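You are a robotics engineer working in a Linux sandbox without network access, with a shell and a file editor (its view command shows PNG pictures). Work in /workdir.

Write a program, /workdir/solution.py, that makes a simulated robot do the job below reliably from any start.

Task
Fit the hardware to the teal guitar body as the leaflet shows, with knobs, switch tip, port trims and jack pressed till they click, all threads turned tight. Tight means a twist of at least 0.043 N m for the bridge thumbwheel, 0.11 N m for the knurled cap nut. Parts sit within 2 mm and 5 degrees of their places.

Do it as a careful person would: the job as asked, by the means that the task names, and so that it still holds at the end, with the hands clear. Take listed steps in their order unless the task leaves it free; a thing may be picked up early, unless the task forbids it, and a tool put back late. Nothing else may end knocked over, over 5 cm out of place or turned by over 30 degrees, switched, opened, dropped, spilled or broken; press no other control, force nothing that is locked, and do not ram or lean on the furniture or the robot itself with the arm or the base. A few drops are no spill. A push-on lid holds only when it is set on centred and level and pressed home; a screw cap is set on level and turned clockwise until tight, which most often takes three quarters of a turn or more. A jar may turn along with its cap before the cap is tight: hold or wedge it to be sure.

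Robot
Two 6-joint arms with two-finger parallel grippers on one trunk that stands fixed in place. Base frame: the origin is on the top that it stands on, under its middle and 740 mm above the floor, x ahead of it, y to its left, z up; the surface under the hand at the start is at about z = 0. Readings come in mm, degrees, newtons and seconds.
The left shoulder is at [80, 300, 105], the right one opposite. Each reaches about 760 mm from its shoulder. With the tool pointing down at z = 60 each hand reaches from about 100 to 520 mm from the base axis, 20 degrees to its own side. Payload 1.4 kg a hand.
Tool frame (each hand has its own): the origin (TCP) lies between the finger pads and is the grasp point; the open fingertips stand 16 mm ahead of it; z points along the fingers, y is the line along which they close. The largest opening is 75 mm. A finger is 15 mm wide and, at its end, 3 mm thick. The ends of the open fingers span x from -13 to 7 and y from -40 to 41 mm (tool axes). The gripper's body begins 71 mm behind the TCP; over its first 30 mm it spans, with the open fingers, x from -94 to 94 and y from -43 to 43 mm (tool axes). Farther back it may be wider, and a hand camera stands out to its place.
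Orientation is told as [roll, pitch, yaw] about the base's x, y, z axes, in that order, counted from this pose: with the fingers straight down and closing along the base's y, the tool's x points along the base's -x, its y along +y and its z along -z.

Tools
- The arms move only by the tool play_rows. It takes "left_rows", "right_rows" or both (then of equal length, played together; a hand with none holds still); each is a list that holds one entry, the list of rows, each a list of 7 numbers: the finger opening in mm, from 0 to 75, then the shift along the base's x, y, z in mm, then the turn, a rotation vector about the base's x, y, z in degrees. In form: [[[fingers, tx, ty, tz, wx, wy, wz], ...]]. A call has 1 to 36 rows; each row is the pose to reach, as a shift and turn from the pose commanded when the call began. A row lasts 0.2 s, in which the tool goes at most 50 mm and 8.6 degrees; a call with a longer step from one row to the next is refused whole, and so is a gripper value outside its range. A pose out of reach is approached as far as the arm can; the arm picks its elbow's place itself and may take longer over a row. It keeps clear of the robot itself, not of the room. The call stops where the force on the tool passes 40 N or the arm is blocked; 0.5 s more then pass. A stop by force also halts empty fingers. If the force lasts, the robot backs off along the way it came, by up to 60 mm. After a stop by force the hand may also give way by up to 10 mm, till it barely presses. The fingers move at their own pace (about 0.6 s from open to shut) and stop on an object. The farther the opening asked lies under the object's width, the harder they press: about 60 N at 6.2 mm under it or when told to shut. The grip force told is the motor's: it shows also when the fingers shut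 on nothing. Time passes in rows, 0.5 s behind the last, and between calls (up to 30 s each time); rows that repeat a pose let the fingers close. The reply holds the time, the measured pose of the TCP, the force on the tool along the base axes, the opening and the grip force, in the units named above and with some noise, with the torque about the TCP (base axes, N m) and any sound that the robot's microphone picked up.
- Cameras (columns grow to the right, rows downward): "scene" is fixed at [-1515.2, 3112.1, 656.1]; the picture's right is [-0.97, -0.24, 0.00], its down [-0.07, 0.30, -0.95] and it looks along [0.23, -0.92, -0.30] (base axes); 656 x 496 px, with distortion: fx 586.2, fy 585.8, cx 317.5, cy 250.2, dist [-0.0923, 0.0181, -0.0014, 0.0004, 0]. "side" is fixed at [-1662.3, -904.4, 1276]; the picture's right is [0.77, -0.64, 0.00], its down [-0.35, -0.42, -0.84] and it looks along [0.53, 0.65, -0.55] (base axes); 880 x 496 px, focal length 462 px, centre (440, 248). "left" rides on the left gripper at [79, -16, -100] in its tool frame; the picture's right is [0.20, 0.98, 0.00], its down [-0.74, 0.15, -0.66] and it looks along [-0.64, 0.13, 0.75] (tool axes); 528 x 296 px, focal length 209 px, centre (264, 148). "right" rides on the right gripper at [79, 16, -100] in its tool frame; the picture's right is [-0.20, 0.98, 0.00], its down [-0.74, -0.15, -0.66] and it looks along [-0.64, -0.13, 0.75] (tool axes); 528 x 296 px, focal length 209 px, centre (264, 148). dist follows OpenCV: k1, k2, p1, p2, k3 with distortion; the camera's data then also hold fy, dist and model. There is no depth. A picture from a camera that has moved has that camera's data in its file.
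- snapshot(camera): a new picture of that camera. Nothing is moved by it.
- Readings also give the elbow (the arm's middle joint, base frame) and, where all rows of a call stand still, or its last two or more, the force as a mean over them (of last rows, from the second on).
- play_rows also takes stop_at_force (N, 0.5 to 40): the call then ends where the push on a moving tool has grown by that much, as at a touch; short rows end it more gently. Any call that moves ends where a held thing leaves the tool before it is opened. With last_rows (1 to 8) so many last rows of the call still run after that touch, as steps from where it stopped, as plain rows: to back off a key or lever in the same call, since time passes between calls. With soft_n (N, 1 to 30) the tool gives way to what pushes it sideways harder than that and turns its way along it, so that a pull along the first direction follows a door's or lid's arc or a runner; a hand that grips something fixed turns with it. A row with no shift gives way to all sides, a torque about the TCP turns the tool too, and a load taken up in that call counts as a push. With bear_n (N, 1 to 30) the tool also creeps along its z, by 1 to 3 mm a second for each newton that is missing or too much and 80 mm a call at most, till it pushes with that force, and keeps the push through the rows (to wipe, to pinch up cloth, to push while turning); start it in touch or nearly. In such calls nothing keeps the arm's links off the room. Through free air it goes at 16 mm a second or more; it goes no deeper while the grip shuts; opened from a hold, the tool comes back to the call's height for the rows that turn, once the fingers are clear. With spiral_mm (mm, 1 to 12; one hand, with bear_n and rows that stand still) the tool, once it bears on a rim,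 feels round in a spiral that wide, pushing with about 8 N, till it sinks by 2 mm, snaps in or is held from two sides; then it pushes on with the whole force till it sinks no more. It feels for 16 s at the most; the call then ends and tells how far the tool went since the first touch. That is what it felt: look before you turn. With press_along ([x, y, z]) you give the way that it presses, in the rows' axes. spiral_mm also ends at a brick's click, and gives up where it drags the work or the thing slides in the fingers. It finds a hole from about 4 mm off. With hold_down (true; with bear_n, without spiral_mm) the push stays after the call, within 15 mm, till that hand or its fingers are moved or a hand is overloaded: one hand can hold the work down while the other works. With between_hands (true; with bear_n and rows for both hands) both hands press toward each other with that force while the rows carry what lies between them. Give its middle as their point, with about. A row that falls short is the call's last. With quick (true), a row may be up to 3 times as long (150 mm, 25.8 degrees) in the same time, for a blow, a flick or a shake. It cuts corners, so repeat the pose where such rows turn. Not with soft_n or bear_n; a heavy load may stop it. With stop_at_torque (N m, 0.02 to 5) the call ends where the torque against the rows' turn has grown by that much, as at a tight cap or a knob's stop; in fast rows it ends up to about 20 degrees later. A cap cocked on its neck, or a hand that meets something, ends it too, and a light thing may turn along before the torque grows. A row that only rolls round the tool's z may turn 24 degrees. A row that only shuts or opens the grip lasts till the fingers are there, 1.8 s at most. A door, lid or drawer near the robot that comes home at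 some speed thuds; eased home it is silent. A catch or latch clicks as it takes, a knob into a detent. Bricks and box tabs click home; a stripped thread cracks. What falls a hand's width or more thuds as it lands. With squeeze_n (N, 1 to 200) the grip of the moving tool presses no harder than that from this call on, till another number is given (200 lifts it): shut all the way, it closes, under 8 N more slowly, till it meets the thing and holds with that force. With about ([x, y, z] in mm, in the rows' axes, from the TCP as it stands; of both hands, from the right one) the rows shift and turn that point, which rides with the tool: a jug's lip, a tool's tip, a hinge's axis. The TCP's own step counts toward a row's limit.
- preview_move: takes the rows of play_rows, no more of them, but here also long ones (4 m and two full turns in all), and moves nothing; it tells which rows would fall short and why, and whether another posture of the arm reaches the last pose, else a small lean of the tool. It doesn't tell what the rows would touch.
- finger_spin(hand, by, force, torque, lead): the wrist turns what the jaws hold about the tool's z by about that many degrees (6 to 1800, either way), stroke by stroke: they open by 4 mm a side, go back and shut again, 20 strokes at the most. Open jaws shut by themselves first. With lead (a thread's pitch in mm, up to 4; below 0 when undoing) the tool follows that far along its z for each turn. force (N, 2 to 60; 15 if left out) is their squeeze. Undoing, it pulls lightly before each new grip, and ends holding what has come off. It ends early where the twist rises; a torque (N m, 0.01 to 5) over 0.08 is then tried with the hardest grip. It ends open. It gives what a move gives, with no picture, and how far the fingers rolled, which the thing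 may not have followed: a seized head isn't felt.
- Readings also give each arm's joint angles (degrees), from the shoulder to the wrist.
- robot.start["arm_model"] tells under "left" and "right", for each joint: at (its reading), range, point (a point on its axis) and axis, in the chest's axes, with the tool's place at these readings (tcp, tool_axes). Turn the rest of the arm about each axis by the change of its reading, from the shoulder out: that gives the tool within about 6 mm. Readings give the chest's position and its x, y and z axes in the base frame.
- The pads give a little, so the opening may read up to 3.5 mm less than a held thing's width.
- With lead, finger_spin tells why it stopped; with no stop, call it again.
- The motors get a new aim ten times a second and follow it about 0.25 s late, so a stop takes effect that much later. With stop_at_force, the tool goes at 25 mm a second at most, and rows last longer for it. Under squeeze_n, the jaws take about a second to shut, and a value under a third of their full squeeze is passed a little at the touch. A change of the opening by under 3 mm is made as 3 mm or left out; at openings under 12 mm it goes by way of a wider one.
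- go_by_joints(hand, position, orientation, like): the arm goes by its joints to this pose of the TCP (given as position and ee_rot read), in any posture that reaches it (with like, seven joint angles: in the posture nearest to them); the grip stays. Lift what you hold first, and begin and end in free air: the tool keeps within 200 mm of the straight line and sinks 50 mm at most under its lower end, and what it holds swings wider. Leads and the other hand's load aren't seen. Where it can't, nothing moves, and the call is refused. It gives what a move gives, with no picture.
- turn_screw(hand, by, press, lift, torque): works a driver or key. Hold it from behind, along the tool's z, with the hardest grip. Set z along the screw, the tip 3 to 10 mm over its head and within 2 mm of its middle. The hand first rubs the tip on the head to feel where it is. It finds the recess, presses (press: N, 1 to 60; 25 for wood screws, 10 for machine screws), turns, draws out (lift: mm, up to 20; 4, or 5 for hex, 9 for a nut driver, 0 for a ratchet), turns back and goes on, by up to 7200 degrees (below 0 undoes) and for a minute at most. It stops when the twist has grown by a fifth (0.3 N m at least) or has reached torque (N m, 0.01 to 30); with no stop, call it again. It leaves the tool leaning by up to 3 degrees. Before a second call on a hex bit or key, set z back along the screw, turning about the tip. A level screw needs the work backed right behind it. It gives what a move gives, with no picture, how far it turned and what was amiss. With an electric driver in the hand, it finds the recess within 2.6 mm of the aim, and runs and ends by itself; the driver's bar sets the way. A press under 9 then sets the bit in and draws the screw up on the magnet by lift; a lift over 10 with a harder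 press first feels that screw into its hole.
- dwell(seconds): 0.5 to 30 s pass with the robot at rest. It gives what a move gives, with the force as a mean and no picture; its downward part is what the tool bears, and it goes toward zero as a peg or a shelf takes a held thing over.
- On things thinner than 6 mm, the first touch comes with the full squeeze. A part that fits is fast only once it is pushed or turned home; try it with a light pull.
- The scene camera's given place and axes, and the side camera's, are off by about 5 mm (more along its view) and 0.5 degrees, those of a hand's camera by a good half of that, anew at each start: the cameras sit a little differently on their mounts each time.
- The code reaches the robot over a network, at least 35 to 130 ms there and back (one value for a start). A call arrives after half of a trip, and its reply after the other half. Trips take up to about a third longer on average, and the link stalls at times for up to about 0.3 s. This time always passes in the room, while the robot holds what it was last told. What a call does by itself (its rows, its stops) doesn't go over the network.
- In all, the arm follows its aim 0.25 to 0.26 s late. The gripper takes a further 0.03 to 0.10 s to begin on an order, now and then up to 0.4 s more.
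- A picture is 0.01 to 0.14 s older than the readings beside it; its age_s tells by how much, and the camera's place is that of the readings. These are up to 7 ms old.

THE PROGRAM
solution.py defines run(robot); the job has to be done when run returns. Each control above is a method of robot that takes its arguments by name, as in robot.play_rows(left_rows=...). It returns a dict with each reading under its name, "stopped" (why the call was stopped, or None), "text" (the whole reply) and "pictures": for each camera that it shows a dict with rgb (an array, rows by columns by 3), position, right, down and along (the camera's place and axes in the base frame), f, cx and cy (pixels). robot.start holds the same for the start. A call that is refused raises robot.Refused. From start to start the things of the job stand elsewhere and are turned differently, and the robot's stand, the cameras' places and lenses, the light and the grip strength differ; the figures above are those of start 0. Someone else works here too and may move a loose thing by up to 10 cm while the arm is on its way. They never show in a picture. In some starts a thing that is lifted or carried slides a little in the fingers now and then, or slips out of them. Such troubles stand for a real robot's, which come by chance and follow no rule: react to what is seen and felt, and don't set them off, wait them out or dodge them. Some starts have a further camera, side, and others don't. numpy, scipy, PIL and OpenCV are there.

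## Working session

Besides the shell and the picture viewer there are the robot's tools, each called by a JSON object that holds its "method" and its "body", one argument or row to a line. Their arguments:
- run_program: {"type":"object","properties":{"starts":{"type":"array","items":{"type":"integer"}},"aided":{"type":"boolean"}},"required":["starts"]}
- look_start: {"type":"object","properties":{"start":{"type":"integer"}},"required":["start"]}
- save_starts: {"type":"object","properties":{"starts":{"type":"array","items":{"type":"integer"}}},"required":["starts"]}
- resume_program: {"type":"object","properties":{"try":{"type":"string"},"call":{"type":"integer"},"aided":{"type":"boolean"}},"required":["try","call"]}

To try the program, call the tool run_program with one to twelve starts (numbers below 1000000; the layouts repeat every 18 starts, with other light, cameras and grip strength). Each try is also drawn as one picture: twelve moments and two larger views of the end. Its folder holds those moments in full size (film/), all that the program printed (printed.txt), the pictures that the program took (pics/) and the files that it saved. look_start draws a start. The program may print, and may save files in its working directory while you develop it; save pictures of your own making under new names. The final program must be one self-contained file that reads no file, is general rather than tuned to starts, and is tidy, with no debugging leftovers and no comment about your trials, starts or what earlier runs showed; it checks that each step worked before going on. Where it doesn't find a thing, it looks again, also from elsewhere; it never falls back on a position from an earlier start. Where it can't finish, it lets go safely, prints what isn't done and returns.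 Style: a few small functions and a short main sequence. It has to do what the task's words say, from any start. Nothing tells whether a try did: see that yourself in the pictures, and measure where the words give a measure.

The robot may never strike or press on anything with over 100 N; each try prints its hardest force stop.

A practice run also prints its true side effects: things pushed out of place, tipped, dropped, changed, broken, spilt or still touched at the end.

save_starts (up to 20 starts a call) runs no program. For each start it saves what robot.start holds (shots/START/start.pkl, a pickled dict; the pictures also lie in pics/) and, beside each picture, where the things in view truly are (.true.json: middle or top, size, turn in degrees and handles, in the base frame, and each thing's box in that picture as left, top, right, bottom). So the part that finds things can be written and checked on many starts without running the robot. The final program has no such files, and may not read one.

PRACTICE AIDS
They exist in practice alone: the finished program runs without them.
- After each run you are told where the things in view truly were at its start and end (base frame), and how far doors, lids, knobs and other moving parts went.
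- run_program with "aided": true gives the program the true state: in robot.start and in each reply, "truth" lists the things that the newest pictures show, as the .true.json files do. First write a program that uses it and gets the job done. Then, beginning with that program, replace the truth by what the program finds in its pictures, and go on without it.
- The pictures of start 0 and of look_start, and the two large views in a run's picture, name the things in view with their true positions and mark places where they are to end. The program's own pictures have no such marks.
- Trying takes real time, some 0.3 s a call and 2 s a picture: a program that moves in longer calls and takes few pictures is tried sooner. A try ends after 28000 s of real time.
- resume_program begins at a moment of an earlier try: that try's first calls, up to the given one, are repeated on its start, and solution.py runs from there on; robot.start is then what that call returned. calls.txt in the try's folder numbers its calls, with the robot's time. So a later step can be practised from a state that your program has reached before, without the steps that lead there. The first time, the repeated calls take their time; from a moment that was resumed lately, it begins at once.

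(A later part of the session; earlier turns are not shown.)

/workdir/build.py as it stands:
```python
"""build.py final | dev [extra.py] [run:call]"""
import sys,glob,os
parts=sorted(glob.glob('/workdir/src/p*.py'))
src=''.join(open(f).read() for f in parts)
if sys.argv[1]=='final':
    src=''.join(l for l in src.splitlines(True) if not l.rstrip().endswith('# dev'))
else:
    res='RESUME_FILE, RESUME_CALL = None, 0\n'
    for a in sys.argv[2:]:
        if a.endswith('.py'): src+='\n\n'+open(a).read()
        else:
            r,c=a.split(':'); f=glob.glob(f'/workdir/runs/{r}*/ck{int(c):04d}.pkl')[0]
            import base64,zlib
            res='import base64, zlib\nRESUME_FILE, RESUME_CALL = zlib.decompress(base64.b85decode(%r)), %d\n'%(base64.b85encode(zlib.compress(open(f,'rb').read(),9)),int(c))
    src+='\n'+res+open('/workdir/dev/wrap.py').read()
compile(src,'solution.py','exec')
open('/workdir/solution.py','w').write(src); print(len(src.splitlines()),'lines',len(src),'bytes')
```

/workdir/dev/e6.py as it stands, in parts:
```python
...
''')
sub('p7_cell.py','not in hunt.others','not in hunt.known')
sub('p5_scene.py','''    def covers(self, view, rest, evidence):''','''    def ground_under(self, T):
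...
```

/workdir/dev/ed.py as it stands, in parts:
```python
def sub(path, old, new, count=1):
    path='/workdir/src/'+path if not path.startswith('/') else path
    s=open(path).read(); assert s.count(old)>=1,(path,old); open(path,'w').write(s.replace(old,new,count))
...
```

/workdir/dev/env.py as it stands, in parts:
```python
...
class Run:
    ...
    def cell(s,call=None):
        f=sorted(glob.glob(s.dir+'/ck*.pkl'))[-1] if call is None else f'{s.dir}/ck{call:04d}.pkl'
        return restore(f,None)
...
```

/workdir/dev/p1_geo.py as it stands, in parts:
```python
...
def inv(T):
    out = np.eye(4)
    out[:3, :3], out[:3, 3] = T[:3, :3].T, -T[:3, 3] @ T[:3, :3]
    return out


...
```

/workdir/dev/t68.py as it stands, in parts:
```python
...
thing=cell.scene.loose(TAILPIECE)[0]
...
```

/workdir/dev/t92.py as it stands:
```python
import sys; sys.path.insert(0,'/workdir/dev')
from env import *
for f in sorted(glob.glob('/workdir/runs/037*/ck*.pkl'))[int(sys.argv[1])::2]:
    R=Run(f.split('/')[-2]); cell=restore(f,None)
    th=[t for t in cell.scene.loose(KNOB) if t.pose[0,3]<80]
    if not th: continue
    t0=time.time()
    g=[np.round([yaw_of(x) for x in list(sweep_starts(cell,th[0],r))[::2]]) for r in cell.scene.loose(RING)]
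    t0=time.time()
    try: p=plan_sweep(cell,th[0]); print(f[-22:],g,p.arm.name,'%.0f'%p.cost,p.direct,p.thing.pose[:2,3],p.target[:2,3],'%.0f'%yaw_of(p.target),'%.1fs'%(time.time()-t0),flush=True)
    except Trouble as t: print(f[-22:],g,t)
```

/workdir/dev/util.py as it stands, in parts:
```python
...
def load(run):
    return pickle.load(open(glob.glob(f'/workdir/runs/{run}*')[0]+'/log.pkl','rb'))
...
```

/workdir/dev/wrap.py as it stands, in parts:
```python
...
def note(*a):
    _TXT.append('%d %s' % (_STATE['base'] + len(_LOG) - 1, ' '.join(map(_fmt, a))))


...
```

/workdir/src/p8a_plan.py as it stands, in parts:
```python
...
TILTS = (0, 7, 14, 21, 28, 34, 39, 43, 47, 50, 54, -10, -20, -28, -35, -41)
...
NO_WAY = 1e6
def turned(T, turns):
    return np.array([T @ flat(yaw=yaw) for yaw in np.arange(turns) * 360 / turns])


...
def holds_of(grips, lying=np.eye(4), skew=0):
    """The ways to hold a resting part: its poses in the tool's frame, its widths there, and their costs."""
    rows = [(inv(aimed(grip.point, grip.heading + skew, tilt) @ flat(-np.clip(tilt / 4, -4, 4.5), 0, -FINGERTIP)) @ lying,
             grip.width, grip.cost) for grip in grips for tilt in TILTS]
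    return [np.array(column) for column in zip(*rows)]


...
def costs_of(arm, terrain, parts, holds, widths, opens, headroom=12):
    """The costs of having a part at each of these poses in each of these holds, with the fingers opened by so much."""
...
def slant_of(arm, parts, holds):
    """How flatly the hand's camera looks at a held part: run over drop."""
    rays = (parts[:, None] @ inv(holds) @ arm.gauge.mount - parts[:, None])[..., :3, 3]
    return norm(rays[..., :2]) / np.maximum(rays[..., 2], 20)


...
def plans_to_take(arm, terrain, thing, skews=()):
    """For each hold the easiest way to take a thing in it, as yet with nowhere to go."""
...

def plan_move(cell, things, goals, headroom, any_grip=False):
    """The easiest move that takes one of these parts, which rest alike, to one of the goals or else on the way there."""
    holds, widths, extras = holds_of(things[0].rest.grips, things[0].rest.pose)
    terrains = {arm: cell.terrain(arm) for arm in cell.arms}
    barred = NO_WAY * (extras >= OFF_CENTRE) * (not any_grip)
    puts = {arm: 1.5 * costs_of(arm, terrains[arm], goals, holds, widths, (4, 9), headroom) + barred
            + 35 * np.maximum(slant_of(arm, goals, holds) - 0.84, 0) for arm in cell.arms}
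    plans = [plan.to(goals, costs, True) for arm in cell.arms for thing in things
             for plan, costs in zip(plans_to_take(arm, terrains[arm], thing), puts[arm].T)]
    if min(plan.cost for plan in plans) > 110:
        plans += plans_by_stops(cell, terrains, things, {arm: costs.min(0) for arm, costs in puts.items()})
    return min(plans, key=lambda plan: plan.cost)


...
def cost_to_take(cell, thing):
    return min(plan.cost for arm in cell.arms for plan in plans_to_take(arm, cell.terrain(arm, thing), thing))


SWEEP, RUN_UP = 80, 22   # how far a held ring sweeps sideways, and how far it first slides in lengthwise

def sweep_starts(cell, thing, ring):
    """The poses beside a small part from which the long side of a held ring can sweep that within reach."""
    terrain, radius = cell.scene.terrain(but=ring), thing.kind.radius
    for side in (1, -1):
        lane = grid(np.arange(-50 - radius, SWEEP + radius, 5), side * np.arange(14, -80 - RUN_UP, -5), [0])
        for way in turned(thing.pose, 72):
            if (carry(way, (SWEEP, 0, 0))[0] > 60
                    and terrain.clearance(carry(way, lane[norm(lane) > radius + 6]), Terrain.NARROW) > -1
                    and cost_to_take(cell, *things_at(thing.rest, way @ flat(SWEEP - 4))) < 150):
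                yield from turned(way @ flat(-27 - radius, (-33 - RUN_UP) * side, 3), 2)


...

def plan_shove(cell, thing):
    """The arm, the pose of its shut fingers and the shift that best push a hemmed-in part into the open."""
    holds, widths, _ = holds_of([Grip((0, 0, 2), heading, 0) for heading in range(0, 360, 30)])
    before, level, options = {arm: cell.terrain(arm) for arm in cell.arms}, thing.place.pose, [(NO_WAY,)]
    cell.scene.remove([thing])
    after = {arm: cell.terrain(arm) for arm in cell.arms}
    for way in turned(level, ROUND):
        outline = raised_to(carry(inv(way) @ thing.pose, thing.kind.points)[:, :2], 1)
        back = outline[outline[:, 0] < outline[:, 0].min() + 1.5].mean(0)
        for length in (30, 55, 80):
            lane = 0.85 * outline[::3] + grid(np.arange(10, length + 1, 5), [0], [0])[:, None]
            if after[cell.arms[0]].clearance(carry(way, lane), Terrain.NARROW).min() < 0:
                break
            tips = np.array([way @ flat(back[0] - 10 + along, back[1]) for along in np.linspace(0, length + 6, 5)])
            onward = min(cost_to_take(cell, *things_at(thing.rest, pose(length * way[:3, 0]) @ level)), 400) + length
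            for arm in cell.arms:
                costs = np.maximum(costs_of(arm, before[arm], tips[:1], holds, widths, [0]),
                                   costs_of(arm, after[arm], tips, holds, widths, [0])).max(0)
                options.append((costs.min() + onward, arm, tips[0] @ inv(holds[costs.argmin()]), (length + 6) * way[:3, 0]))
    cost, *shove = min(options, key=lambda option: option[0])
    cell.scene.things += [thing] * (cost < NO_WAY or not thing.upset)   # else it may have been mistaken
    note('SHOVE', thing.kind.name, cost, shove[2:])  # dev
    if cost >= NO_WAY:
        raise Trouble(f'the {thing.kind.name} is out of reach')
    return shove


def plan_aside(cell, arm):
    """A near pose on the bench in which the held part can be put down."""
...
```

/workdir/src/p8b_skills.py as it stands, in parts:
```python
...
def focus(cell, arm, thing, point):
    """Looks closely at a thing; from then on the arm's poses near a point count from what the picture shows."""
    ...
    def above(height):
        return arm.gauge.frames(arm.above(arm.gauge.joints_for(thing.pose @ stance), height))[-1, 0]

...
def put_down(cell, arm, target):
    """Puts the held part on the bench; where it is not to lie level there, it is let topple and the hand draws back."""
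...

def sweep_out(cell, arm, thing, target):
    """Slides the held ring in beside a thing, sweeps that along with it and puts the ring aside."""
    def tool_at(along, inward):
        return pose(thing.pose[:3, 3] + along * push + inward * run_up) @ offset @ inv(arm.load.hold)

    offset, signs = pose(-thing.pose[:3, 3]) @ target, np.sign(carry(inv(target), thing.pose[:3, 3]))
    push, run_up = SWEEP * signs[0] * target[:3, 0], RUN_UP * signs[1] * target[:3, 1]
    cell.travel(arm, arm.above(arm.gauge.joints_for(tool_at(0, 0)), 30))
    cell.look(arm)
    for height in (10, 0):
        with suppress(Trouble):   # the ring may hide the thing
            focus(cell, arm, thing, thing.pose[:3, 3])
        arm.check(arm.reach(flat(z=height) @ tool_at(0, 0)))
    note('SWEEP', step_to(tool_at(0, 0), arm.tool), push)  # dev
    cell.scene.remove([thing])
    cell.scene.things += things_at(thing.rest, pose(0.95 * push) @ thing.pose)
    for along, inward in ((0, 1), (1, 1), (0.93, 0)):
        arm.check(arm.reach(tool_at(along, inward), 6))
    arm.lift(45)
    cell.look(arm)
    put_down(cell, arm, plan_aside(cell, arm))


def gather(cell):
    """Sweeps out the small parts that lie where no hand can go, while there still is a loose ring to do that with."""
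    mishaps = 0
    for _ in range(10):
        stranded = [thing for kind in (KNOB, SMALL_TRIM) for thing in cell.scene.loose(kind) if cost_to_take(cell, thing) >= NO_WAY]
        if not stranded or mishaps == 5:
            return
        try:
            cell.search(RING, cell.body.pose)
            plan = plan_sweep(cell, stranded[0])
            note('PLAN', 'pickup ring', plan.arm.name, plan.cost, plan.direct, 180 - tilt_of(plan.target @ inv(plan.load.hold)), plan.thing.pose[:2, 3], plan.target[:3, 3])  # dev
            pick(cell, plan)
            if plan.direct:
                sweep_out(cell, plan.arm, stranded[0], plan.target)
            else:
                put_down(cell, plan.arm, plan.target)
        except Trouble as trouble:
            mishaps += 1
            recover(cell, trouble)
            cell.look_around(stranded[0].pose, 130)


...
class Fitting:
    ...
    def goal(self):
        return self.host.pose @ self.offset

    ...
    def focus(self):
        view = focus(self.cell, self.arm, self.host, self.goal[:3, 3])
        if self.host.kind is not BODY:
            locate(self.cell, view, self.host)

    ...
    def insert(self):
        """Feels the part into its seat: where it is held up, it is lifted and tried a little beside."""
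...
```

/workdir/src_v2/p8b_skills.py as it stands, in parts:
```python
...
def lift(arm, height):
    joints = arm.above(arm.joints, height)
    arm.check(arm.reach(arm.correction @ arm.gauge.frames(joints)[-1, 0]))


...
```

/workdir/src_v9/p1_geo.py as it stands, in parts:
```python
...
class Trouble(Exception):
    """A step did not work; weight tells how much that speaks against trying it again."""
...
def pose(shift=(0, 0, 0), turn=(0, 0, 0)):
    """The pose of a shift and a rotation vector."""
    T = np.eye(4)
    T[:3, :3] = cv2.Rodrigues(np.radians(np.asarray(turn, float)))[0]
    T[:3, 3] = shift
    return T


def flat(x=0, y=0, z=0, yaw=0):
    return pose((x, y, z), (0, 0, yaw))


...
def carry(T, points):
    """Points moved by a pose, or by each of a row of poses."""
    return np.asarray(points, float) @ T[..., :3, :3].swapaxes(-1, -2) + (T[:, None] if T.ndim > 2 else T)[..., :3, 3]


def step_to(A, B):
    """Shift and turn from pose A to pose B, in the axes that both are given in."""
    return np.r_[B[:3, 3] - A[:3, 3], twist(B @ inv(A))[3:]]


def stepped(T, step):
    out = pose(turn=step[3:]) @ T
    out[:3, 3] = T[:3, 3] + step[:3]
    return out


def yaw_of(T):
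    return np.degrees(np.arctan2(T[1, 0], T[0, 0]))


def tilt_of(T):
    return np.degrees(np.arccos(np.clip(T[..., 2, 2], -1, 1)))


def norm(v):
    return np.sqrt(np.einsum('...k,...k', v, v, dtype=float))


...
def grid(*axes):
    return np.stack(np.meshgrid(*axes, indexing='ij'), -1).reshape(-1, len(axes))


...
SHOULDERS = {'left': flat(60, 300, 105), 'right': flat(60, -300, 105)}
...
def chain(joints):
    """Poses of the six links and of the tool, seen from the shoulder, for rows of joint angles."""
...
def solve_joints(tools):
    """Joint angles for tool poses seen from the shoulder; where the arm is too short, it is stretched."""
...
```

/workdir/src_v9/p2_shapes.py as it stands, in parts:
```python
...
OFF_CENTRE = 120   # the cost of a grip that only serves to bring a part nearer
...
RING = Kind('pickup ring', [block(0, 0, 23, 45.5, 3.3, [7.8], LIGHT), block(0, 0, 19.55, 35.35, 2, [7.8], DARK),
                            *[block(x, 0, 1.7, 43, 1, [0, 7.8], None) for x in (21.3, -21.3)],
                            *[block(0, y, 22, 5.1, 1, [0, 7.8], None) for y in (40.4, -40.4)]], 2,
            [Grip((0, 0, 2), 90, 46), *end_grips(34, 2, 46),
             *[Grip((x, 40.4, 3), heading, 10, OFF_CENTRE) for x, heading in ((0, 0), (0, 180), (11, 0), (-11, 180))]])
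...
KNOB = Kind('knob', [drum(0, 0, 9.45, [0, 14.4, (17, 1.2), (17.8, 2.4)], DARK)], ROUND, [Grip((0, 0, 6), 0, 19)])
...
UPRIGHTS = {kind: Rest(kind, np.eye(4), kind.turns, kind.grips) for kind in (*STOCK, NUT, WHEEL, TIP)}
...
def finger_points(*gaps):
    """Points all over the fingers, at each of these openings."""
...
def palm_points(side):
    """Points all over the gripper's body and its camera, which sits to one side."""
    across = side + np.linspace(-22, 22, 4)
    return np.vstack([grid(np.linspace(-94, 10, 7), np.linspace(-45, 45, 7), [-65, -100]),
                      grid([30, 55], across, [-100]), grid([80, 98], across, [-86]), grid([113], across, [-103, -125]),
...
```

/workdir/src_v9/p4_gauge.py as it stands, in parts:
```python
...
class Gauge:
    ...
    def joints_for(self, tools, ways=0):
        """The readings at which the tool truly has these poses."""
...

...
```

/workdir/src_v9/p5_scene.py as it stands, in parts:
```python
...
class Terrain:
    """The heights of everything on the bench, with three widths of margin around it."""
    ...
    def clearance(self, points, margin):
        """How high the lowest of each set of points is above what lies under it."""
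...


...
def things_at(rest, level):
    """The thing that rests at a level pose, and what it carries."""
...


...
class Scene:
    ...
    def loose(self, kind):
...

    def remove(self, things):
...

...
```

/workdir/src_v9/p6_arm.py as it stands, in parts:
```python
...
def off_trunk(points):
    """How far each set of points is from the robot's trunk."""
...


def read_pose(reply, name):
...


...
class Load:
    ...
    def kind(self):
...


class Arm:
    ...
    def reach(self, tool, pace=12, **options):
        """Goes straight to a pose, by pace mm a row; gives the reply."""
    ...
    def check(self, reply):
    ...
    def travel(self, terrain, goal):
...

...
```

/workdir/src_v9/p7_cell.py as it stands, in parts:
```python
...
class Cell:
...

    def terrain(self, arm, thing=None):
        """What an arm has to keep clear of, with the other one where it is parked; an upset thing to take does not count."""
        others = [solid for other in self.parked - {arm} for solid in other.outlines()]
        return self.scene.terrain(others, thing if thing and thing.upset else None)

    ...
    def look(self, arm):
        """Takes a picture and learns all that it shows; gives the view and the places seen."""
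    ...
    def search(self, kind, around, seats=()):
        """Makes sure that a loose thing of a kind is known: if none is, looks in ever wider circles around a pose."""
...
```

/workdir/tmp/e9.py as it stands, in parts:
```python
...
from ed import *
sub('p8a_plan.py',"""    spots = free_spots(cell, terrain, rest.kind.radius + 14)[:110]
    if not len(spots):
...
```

```bash
cd /workdir && python3 - <<'E'
import sys; sys.path.insert(0,'dev')
from ed import *
old=open('src/p8a_plan.py').read()
a=old.index('def sweep_starts'); b=old.index('def plan_shove')
new='''def sweep_course(thing, start):
    """The poses of a ring that, from a start, slides in beside a thing, sweeps it along and backs off it."""
    signs = np.sign(carry(inv(start), thing.pose[:3, 3]))
    return [start @ flat(SWEEP * along * signs[0], RUN_UP * inward * signs[1])
            for along, inward in ((0, 0), (0, 1), (0.5, 1), (1, 1), (0.93, 0))]


def sweep_starts(cell, thing, ring):
    """The poses beside a small part from which the long side of a held ring can sweep that within reach."""
    terrain, radius = cell.scene.terrain(but=ring), thing.kind.radius
    for side in (1, -1):
        lane = grid(np.arange(-53 - radius, SWEEP + radius, 5), side * np.arange(13, -80 - RUN_UP, -5), [0])
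        for way in turned(thing.pose, 72):
            if (carry(way, (SWEEP, 0, 0))[0] > 60
                    and terrain.clearance(carry(way, lane[norm(lane) > radius + 6]), Terrain.NARROW) > -1
                    and cost_to_take(cell, *things_at(thing.rest, way @ flat(SWEEP - 7))) < 150):
                yield from turned(way @ flat(-30 - radius, (-33 - RUN_UP) * side, 3), 2)


def plan_sweep(cell, thing):
    """The easiest move of a pickup ring to where it can sweep a part out, or else on the way there."""
    plans = []
    for ring in cell.scene.loose(RING):
        if courses := [sweep_course(thing, start) for start in sweep_starts(cell, thing, ring)]:
            starts, *onward = np.swapaxes(courses, 0, 1)
            plans.append(plan_move(cell, [ring], starts, 25, onward))
    if all(plan.cost >= NO_WAY for plan in plans):
        raise Trouble(f'a {thing.kind.name} is out of reach')
    return min(plans, key=lambda plan: plan.cost)


'''
open('src/p8a_plan.py','w').write(old[:a]+new+old[b:])
sub('p8a_plan.py','''def plan_move(cell, things, goals, headroom, any_grip=False):
    """The easiest move that takes one of these parts, which rest alike, to one of the goals or else on the way there."""
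''','''def plan_move(cell, things, goals, headroom, onward=()):
    """The easiest move that takes one of these parts, which rest alike, to one of the goals or else on the way there.

    A part that serves as a tool may be held in any grip; onward holds the poses to which it goes on from each goal.
    """
''')
sub('p8a_plan.py','''    barred = NO_WAY * (extras >= OFF_CENTRE) * (not any_grip)
    puts = {arm: 1.5 * costs_of(arm, terrains[arm], goals, holds, widths, (4, 9), headroom) + barred
            + 35''','''    barred = NO_WAY * (extras >= OFF_CENTRE) * (not onward)
    puts = {arm: 1.5 * np.max([costs_of(arm, terrains[arm], poses, holds, widths, (4, 9), headroom) for poses in (goals, *onward)], 0)
            + barred + 35''')
old=open('src/p8b_skills.py').read()
a=old.index('def sweep_out'); b=old.index('def gather')
new='''def sweep_out(cell, arm, thing, target):
    """Slides the held ring in beside a thing, sweeps that along with it and puts the ring aside."""
    def tools():
        return sweep_course(thing, pose(thing.pose[:3, 3]) @ offset) @ inv(arm.load.hold)

    offset = pose(-thing.pose[:3, 3]) @ target
    cell.travel(arm, arm.above(arm.gauge.joints_for(tools()[0]), 30))
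    cell.look(arm)
    for height in (10, 0):
        with suppress(Trouble):   # the ring may hide the thing
            focus(cell, arm, thing, thing.pose[:3, 3])
        arm.check(arm.reach(flat(z=height) @ tools()[0]))
    course = tools()
    note('SWEEP', step_to(course[0], arm.tool), step_to(course[1], course[3]))  # dev
    cell.scene.remove([thing])
    cell.scene.things += things_at(thing.rest, pose(0.92 * (course[3] - course[1])[:3, 3]) @ thing.pose)
    for tool in course[1:]:
        arm.check(arm.reach(tool, 6))
    arm.lift(45)
    cell.look(arm)
    put_down(cell, arm, plan_aside(cell, arm))


'''
open('src/p8b_skills.py','w').write(old[:a]+new+old[b:])
E
(python3 dev/t92.py 0 | cut -c1-170 & python3 dev/t92.py 1| cut -c1-170; wait)
```

```text
37_start144/ck0109.pkl [array([], dtype=float64), array([-7., -2.,  3.])] left 293 False [131.88  70.65] [204. 504.] 0 3.3s
37_start144/ck0127.pkl [array([], dtype=float64), array([-4.,  1.])] a knob is out of reach
037_start54/ck0085.pkl [array([ 1.,  6., -9., -4.]), array([ 1.,  6., -9., -4.])] right 253 False [ 278.14 -616.26] [132.  72.] 60 5.8s
037_start72/ck0105.pkl [array([-3.,  2.])] right 281 False [ 548.1  -403.11] [132.  72.] -120 2.4s
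037_start72/ck0133.pkl [array([-4.,  1.,  6., -9.])] a knob is out of reach
037_start90/ck0087.pkl [array([-0.,  5., -5.]), array([-0.,  5., -5.])] right 224 False [ 278.74 -614.41] [132.  72.] 30 4.6s
037_start90/ck0113.pkl [array([], dtype=float64), array([-1.,  4., -6.])] a knob is out of reach
037_start90/ck0133.pkl [array([], dtype=float64), array([-3.,  2., -8.])] left 292 False [132.96  72.07] [168. 504.] 0 3.2s
37_start144/ck0089.pkl [array([-5.,  0.,  5.]), array([-5.,  0.,  5.])] right 227 False [ 279.45 -613.97] [132.  72.] 30 4.5s
37_start144/ck0117.pkl [array([], dtype=float64), array([-4.,  1.])] a knob is out of reach
37_start144/ck0131.pkl [array([], dtype=float64), array([-4.,  1.])] a knob is out of reach
037_start54/ck0102.pkl [array([ 1.,  6., -9., -4.]), array([ 1.,  6., -9., -4.])] right 218 True [ 204.79 -288.09] [ 20.45 114.29] -174 6.5s
037_start72/ck0088.pkl [array([-2.,  3., -7.]), array([-2.,  3., -7.])] right 251 False [ 279.34 -614.16] [132.  72.] 60 4.6s
037_start72/ck0123.pkl [array([-3.,  2., -8.])] a knob is out of reach
037_start72/ck0137.pkl [array([-4.,  1.,  6., -9.])] a knob is out of reach
037_start90/ck0105.pkl [array([], dtype=float64), array([-2.,  3., -7.])] left 272 False [132.41  72.59] [312. 504.] -75 3.6s
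037_start90/ck0121.pkl [array([], dtype=float64), array([-2.,  3., -7.])] left 272 False [132.98  72.02] [312. 504.] -75 3.5s
```

```bash
cd /workdir && cat > dev/t93.py <<'E'
import sys; sys.path.insert(0,'/workdir/dev')
from env import *
for r,ck in (('037_start144',89),('037_start144',109),('037_start144',127),('037_start72',123),('037_start54',102))[int(sys.argv[1])::2]:
    R=Run(r); cell=R.cell(ck)
    thing=[t for t in cell.scene.loose(KNOB) if t.pose[0,3]<80][0]
    ring=min(cell.scene.loose(RING),key=lambda t:norm(t.pose[:2,3]-(132,72)))
    C=np.array([sweep_course(thing,s) for s in sweep_starts(cell,thing,ring)])
    holds,widths,extras=holds_of(UPRIGHTS[RING].grips)
    out=[f'{r} {ck} parked {[a.name for a in cell.parked]} ring {ring.pose[:2,3]} {yaw_of(ring.pose):.0f}']
    for arm in cell.arms:
        T=cell.terrain(arm)
        c=np.array([costs_of(arm,T,C[:,k],holds,widths,(4,9),25) for k in range(5)])
        m=c.max(0); takes=plans_to_take(arm,T,ring)
        for h in np.argsort(m.min(0))[:5]:
            g=m[:,h].argmin()
            if m[g,h]<NO_WAY: out.append(f'  {arm.name} grip {h//len(TILTS)} tilt {TILTS[h%len(TILTS)]} yaw {yaw_of(C[g,0]):.0f} {c[:,g,h].round()} take {takes[h].cost:.0f}')
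    print('\n'.join(out),flush=True)
print(UPRIGHTS[RING].grips)
E
(python3 dev/t93.py 0 & python3 dev/t93.py 1; wait)
```

```text
037_start144 89 parked ['right'] ring [ 549.12 -403.42] 142
  left grip 6 tilt -10 yaw -180 [24.  5.  5.  5. 25.] take 1000120
  left grip 6 tilt -20 yaw -180 [31. 14. 14. 14. 32.] take 1000120
  left grip 4 tilt -20 yaw 175 [44. 14. 14. 14. 24.] take 1000120
  left grip 4 tilt -28 yaw 175 [48. 25. 24. 27. 24.] take 1000120
  right grip 6 tilt -10 yaw -175 [47.  5.  5.  6.  5.] take 1000120
  right grip 6 tilt -20 yaw -175 [48. 14. 15. 24. 35.] take 1000120
  right grip 4 tilt -20 yaw -175 [67. 14. 14. 20. 33.] take 1000120
  right grip 4 tilt -28 yaw 175 [78. 25. 24. 27. 24.] take 1000120
037_start144 109 parked ['left'] ring [131.88  70.65] 30
  left grip 4 tilt -28 yaw 173 [59. 25. 24. 27. 25.] take 1000214
  right grip 4 tilt -28 yaw 173 [100.  25.  24.  27.  24.] take 1000284
037_start144 127 parked ['right'] ring [129.51  69.17] 30
037_start72 123 parked ['left'] ring [132.35  72.2 ] 45
[Grip(point=(0, 0, 2), heading=90, width=46, cost=0), Grip(point=(0, 34, 2), heading=90, width=46, cost=120), Grip(point=(0, -34, 2), heading=90, width=46, cost=120), Grip(point=(0, 40.4, 3), heading=0, width=10, cost=120), Grip(point=(0, 40.4, 3), heading=180, width=10, cost=120), Grip(point=(11, 40.4, 3), heading=0, width=10, cost=120), Grip(point=(-11, 40.4, 3), heading=180, width=10, cost=120)]
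037_start54 102 parked ['left'] ring [ 204.79 -288.09] -135
  left grip 6 tilt -20 yaw 176 [32. 14. 14. 32. 35.] take 1000120
  left grip 4 tilt -28 yaw 171 [63. 26. 24. 27. 26.] take 1000120
  right grip 6 tilt -10 yaw -174 [48.  5.  5.  6.  5.] take 1000125
  right grip 6 tilt -20 yaw -174 [49. 14. 15. 25. 35.] take 157
  right grip 6 tilt 0 yaw -174 [66.  0.  0.  0.  0.] take 120
  right grip 4 tilt -20 yaw -174 [70. 14. 14. 21. 34.] take 157
  right grip 4 tilt -28 yaw 171 [104.  26.  24.  27.  24.] take 1000214
[Grip(point=(0, 0, 2), heading=90, width=46, cost=0), Grip(point=(0, 34, 2), heading=90, width=46, cost=120), Grip(point=(0, -34, 2), heading=90, width=46, cost=120), Grip(point=(0, 40.4, 3), heading=0, width=10, cost=120), Grip(point=(0, 40.4, 3), heading=180, width=10, cost=120), Grip(point=(11, 40.4, 3), heading=0, width=10, cost=120), Grip(point=(-11, 40.4, 3), heading=180, width=10, cost=120)]
```

```bash
cd /workdir && python3 - <<'E'
import sys; sys.path.insert(0,'dev')
from ed import *
sub('p7_cell.py','''    def terrain(self, arm, thing=None):
        """What an arm has to keep clear of, with the other one where it is parked; an upset thing to take does not count."""
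''','''    def terrain(self, arm, thing=None, taken=False):
        """What an arm has to keep clear of, with the other one where it is parked; a thing taken, or upset, does not count."""
''')
sub('p7_cell.py','thing if thing and thing.upset else None','thing if thing and (taken or thing.upset) else None')
sub('p8a_plan.py','''    barred = NO_WAY * (extras >= OFF_CENTRE) * (not onward)
    puts = {arm: 1.5 * np.max([costs_of(arm, terrains[arm], poses, holds, widths, (4, 9), headroom) for poses in (goals, *onward)], 0)
            + barred + 35 * np.maximum(slant_of(arm, goals, holds) - 0.84, 0) for arm in cell.arms}
''','''    barred, puts = NO_WAY * (extras >= OFF_CENTRE) * (not onward), {}
    for arm in cell.arms:
        terrain = cell.terrain(arm, things[0], taken=True) if onward else terrains[arm]
        costs = np.max([costs_of(arm, terrain, poses, holds, widths, (4, 9), headroom) for poses in (goals, *onward)], 0)
        puts[arm] = 1.5 * costs + barred + 35 * np.maximum(slant_of(arm, goals, holds) - 0.84, 0)
''')
E
cat > dev/t94.py <<'E'
import sys; sys.path.insert(0,'/workdir/dev')
from env import *
for r,c in (('038_start90',128),('038_start126',123),('038_start36',125),('038_start36',126),('038_start72',148),('038_start108',152)):
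    R=Run(r); n,k,rep=R.log[c]; prev=R.log[c-1][2]
    T0=read_pose(prev,'left'); read=np.array([stepped(T0,np.array(row[1:])) for row in k['left_rows'][0]])
    f,p=finger_points(9),palm_points(-16)
    J=solve_joints(inv(SHOULDERS['left'])@read)
    print(r,c,read[0,:3,3],read[-1,:3,3],'tilt',180-tilt_of(read[0]),'\n  aloof',np.minimum(off_trunk(carry(read,f[::7])),off_trunk(carry(read,p))+3).round(),'\n  J',J[0].round(),J[-1].round(), [l for l in rep['text'].split('\n') if 'reach' in l])
E
python3 dev/t94.py & python3 dev/t92.py 0 | cut -c1-170; wait
```

```text
038_start90 128 [ 21.87 115.63  24.08] [ 92.35 106.33  22.63] tilt 9.957792480579258 
  aloof [41. 40. 39. 39. 39. 38. 39. 38. 38. 38. 38. 39. 40. 40.] 
  J [-121.   -6.  136.   55.    8.  -66.] [-101.  -11.  140.   53.    9.  -86.] ["left hand out of reach, approached as far as the arm can: row 6 (row 6: the arm would meet the robot's body; short by 5.0 mm and 0.0 degrees)"]
038_start126 123 [ 16.17 114.44  24.89] [ 86.59 110.15  22.32] tilt 21.039801574896217 
  aloof [40. 40. 39. 39. 39. 39. 38. 38. 37. 37. 36. 34. 33. 33.] 
  J [-128.    4.  132.   59.   16.  -55.] [-111.   -5.  140.   53.   18.  -73.] ["left hand out of reach, approached as far as the arm can: row 12 (row 12: the arm would meet the robot's body; short by 6.0 mm and 0.0 degrees)"]
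038_start36 125 [ 14.9  112.61  24.57] [ 85.76 109.18  23.07] tilt 20.36052244232053 
  aloof [39. 39. 39. 39. 39. 40. 39. 39. 38. 37. 37. 36. 35. 35.] 
  J [-128.    3.  132.   57.   16.  -55.] [-111.   -6.  141.   53.   18.  -73.] []
038_start36 126 [ 83.73 106.76  22.54] [78.24 87.82 23.11] tilt 19.079521563716924 
  aloof [33. 29. 26. 23. 19. 19.] 
  J [-111.   -5.  140.   52.   18.  -73.] [-111.   -1.  136.   52.   18.  -74.] ["left hand out of reach, approached as far as the arm can: row 1 (row 1: the arm would meet the robot's body; short by 5.0 mm and 0.0 degrees)"]
038_start72 148 [ 31.76 106.34  28.1 ] [105.3  104.22  29.36] tilt 23.602635663595123 
  aloof [37. 37. 37. 36. 36. 36. 37. 37. 38. 40. 42. 44. 47. 50. 50.] 
  J [-68.  -1. 137.  55. -21.  66.] [-53.   8. 127.  61. -18.  50.] []
038_start108 152 [ 23.52 106.8   27.75] [ 96.64 105.43  28.45] tilt 23.15172563551414 
  aloof [39. 39. 39. 39. 38. 38. 38. 38. 38. 39. 40. 42. 44. 46. 46.] 
  J [-71.  -3. 138.  54. -21.  69.] [-54.   6. 129.  59. -18.  51.] []
37_start144/ck0089.pkl [array([-5.,  0.,  5.]), array([-5.,  0.,  5.])] right 227 False [ 279.45 -613.97] [132.  72.] 30 4.9s
37_start144/ck0117.pkl [array([], dtype=float64), array([-4.,  1.])] left 209 True [129.24  69.01] [ 10.78 122.82] 176 3.3s
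37_start144/ck0131.pkl [array([], dtype=float64), array([-4.,  1.])] left 212 False [129.53  69.31] [168. 504.] 0 3.0s
037_start54/ck0102.pkl [array([ 1.,  6., -9., -4.]), array([ 1.,  6., -9., -4.])] right 218 True [ 204.79 -288.09] [ 20.45 114.29] -174 7.1s
037_start72/ck0088.pkl [array([-2.,  3., -7.]), array([-2.,  3., -7.])] right 251 False [ 279.34 -614.16] [132.  72.] 60 4.9s
037_start72/ck0123.pkl [array([-3.,  2., -8.])] left 188 True [132.35  72.2 ] [ 12.45 121.37] 177 3.6s
037_start72/ck0137.pkl [array([-4.,  1.,  6., -9.])] left 142 True [131.18  72.33] [  7.15 125.66] 171 3.5s
037_start90/ck0105.pkl [array([], dtype=float64), array([-2.,  3., -7.])] left 206 True [132.41  72.59] [ 12.82 120.43] 178 3.9s
037_start90/ck0121.pkl [array([], dtype=float64), array([-2.,  3., -7.])] left 236 True [132.98  72.02] [ 13.08 120.57] 178 3.7s
```

```bash
cd /workdir && grep -n "LOWEST\|HIGHEST" src/p4_gauge.py src/p1_geo.py | head -5; grep -n "def palm_points" -A8 src/*.py; cat > dev/t95.py <<'E'
import sys; sys.path.insert(0,'/workdir/dev')
from env import *
import re
bad=[];good=[]
for d in sorted(glob.glob('/workdir/runs/03[2478]_*'))[int(sys.argv[1])::2]:
    if not os.path.exists(d+'/log.pkl'): continue
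    R=Run(os.path.basename(d)); was=False
    for c,(n,k,rep) in enumerate(R.log):
        if n!='play_rows': continue
        h='left' if 'left_rows' in k else 'right'
        m=re.search(r"row (\d+): the arm would meet",rep['text'])
        if m and not was:
            T=stepped(read_pose(R.log[c-1][2],h),np.array(k[h+'_rows'][0][int(m[1])-1][1:])); bad.append((d[-12:],c,h,T))
        elif not m: good.append((h,read_pose(rep,h)))
        was=bool(m)
def feats(h,T):
    J=solve_joints(inv(SHOULDERS[h])@T); F=SHOULDERS[h]@chain(J)
    return J.reshape(-1,6),F
def dist(h,T):
    J,F=feats(h,T); F=np.array(F); F=F.reshape(len(F),-1,4,4)
    P=carry(T.reshape(-1,4,4),palm_points(-16 if h=='left' else 16))
    a,b=F[1,:,:3,3],F[2,:,:3,3]
    t=(np.einsum('npk,nk->np',P-a[:,None],b-a)/((b-a)**2).sum(1)[:,None]).clip(0,1)
    return J,norm(P-a[:,None]-t[...,None]*(b-a)[:,None]).min(1)
for r,c,h,T in bad:
    J,D=dist(h,T); print('BAD',r,c,h,T[:3,3].round(),J[0].round(),D.round())
for h in SHOULDERS:
    T=np.array([t for n,t in good if n==h]); J,D=dist(h,T)
    print(h,len(T),'J3>137:',(J[:,2]>137).sum(),'J3>140',(J[:,2]>140).sum(),'max',J[:,2].max().round(),'least dists',np.sort(D)[[0,3,10,20,40,80,160]].round())
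E
(python3 dev/t95.py 0 & python3 dev/t95.py 1; wait)
```

```text
src/p1_geo.py:99:LOWEST = np.array([-148, -88, -90, -88, -88, -118])
src/p1_geo.py:100:HIGHEST = np.array([148, 118, 175, 88, 88, 118])
src/p1_geo.py:139:    return np.minimum(np.minimum(joints - LOWEST, HIGHEST - joints).min(-1), (spare - 1) / 2)
src/p2_shapes.py:212:def palm_points(side):
src/p2_shapes.py-213-    """Points all over the gripper's body and its camera, which sits to one side."""
src/p2_shapes.py-214-    across = side + np.linspace(-22, 22, 4)
src/p2_shapes.py-215-    return np.vstack([grid(np.linspace(-94, 10, 7), np.linspace(-45, 45, 7), [-65, -100]),
src/p2_shapes.py-216-                      grid([30, 55], across, [-100]), grid([80, 98], across, [-86]), grid([113], across, [-103, -125]),
src/p2_shapes.py-217-                      grid([-80, -44, -8], [-35, 0, 35], [-130, -165, -200])])
left 6379 J3>137: 300 J3>140 247 max 156.0 least dists [38. 53. 64. 65. 69. 71. 74.]
right 8799 J3>137: 265 J3>140 112 max 158.0 least dists [46. 46. 50. 58. 70. 73. 76.]
BAD 038_start126 123 left [ 81. 111.  23.] [-112.   -5.  140.   54.   18.  -71.] [128.]
BAD 038_start126 128 left [ 74. 109.  26.] [-113.   -5.  139.   54.   17.  -69.] [128.]
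BAD /038_start36 126 left [ 84. 107.  23.] [-111.   -5.  140.   52.   18.  -73.] [129.]
BAD /038_start90 128 left [ 51. 112.  23.] [-113.   -8.  138.   54.    8.  -74.] [127.]
left 7695 J3>137: 207 J3>140 124 max 163.0 least dists [47. 58. 65. 66. 68. 70. 73.]
right 9768 J3>137: 290 J3>140 155 max 156.0 least dists [71. 71. 73. 74. 74. 76. 79.]
```

```bash
cd /workdir && python3 build.py dev dev/x11.py
```

```text
2723 lines 135136 bytes
```

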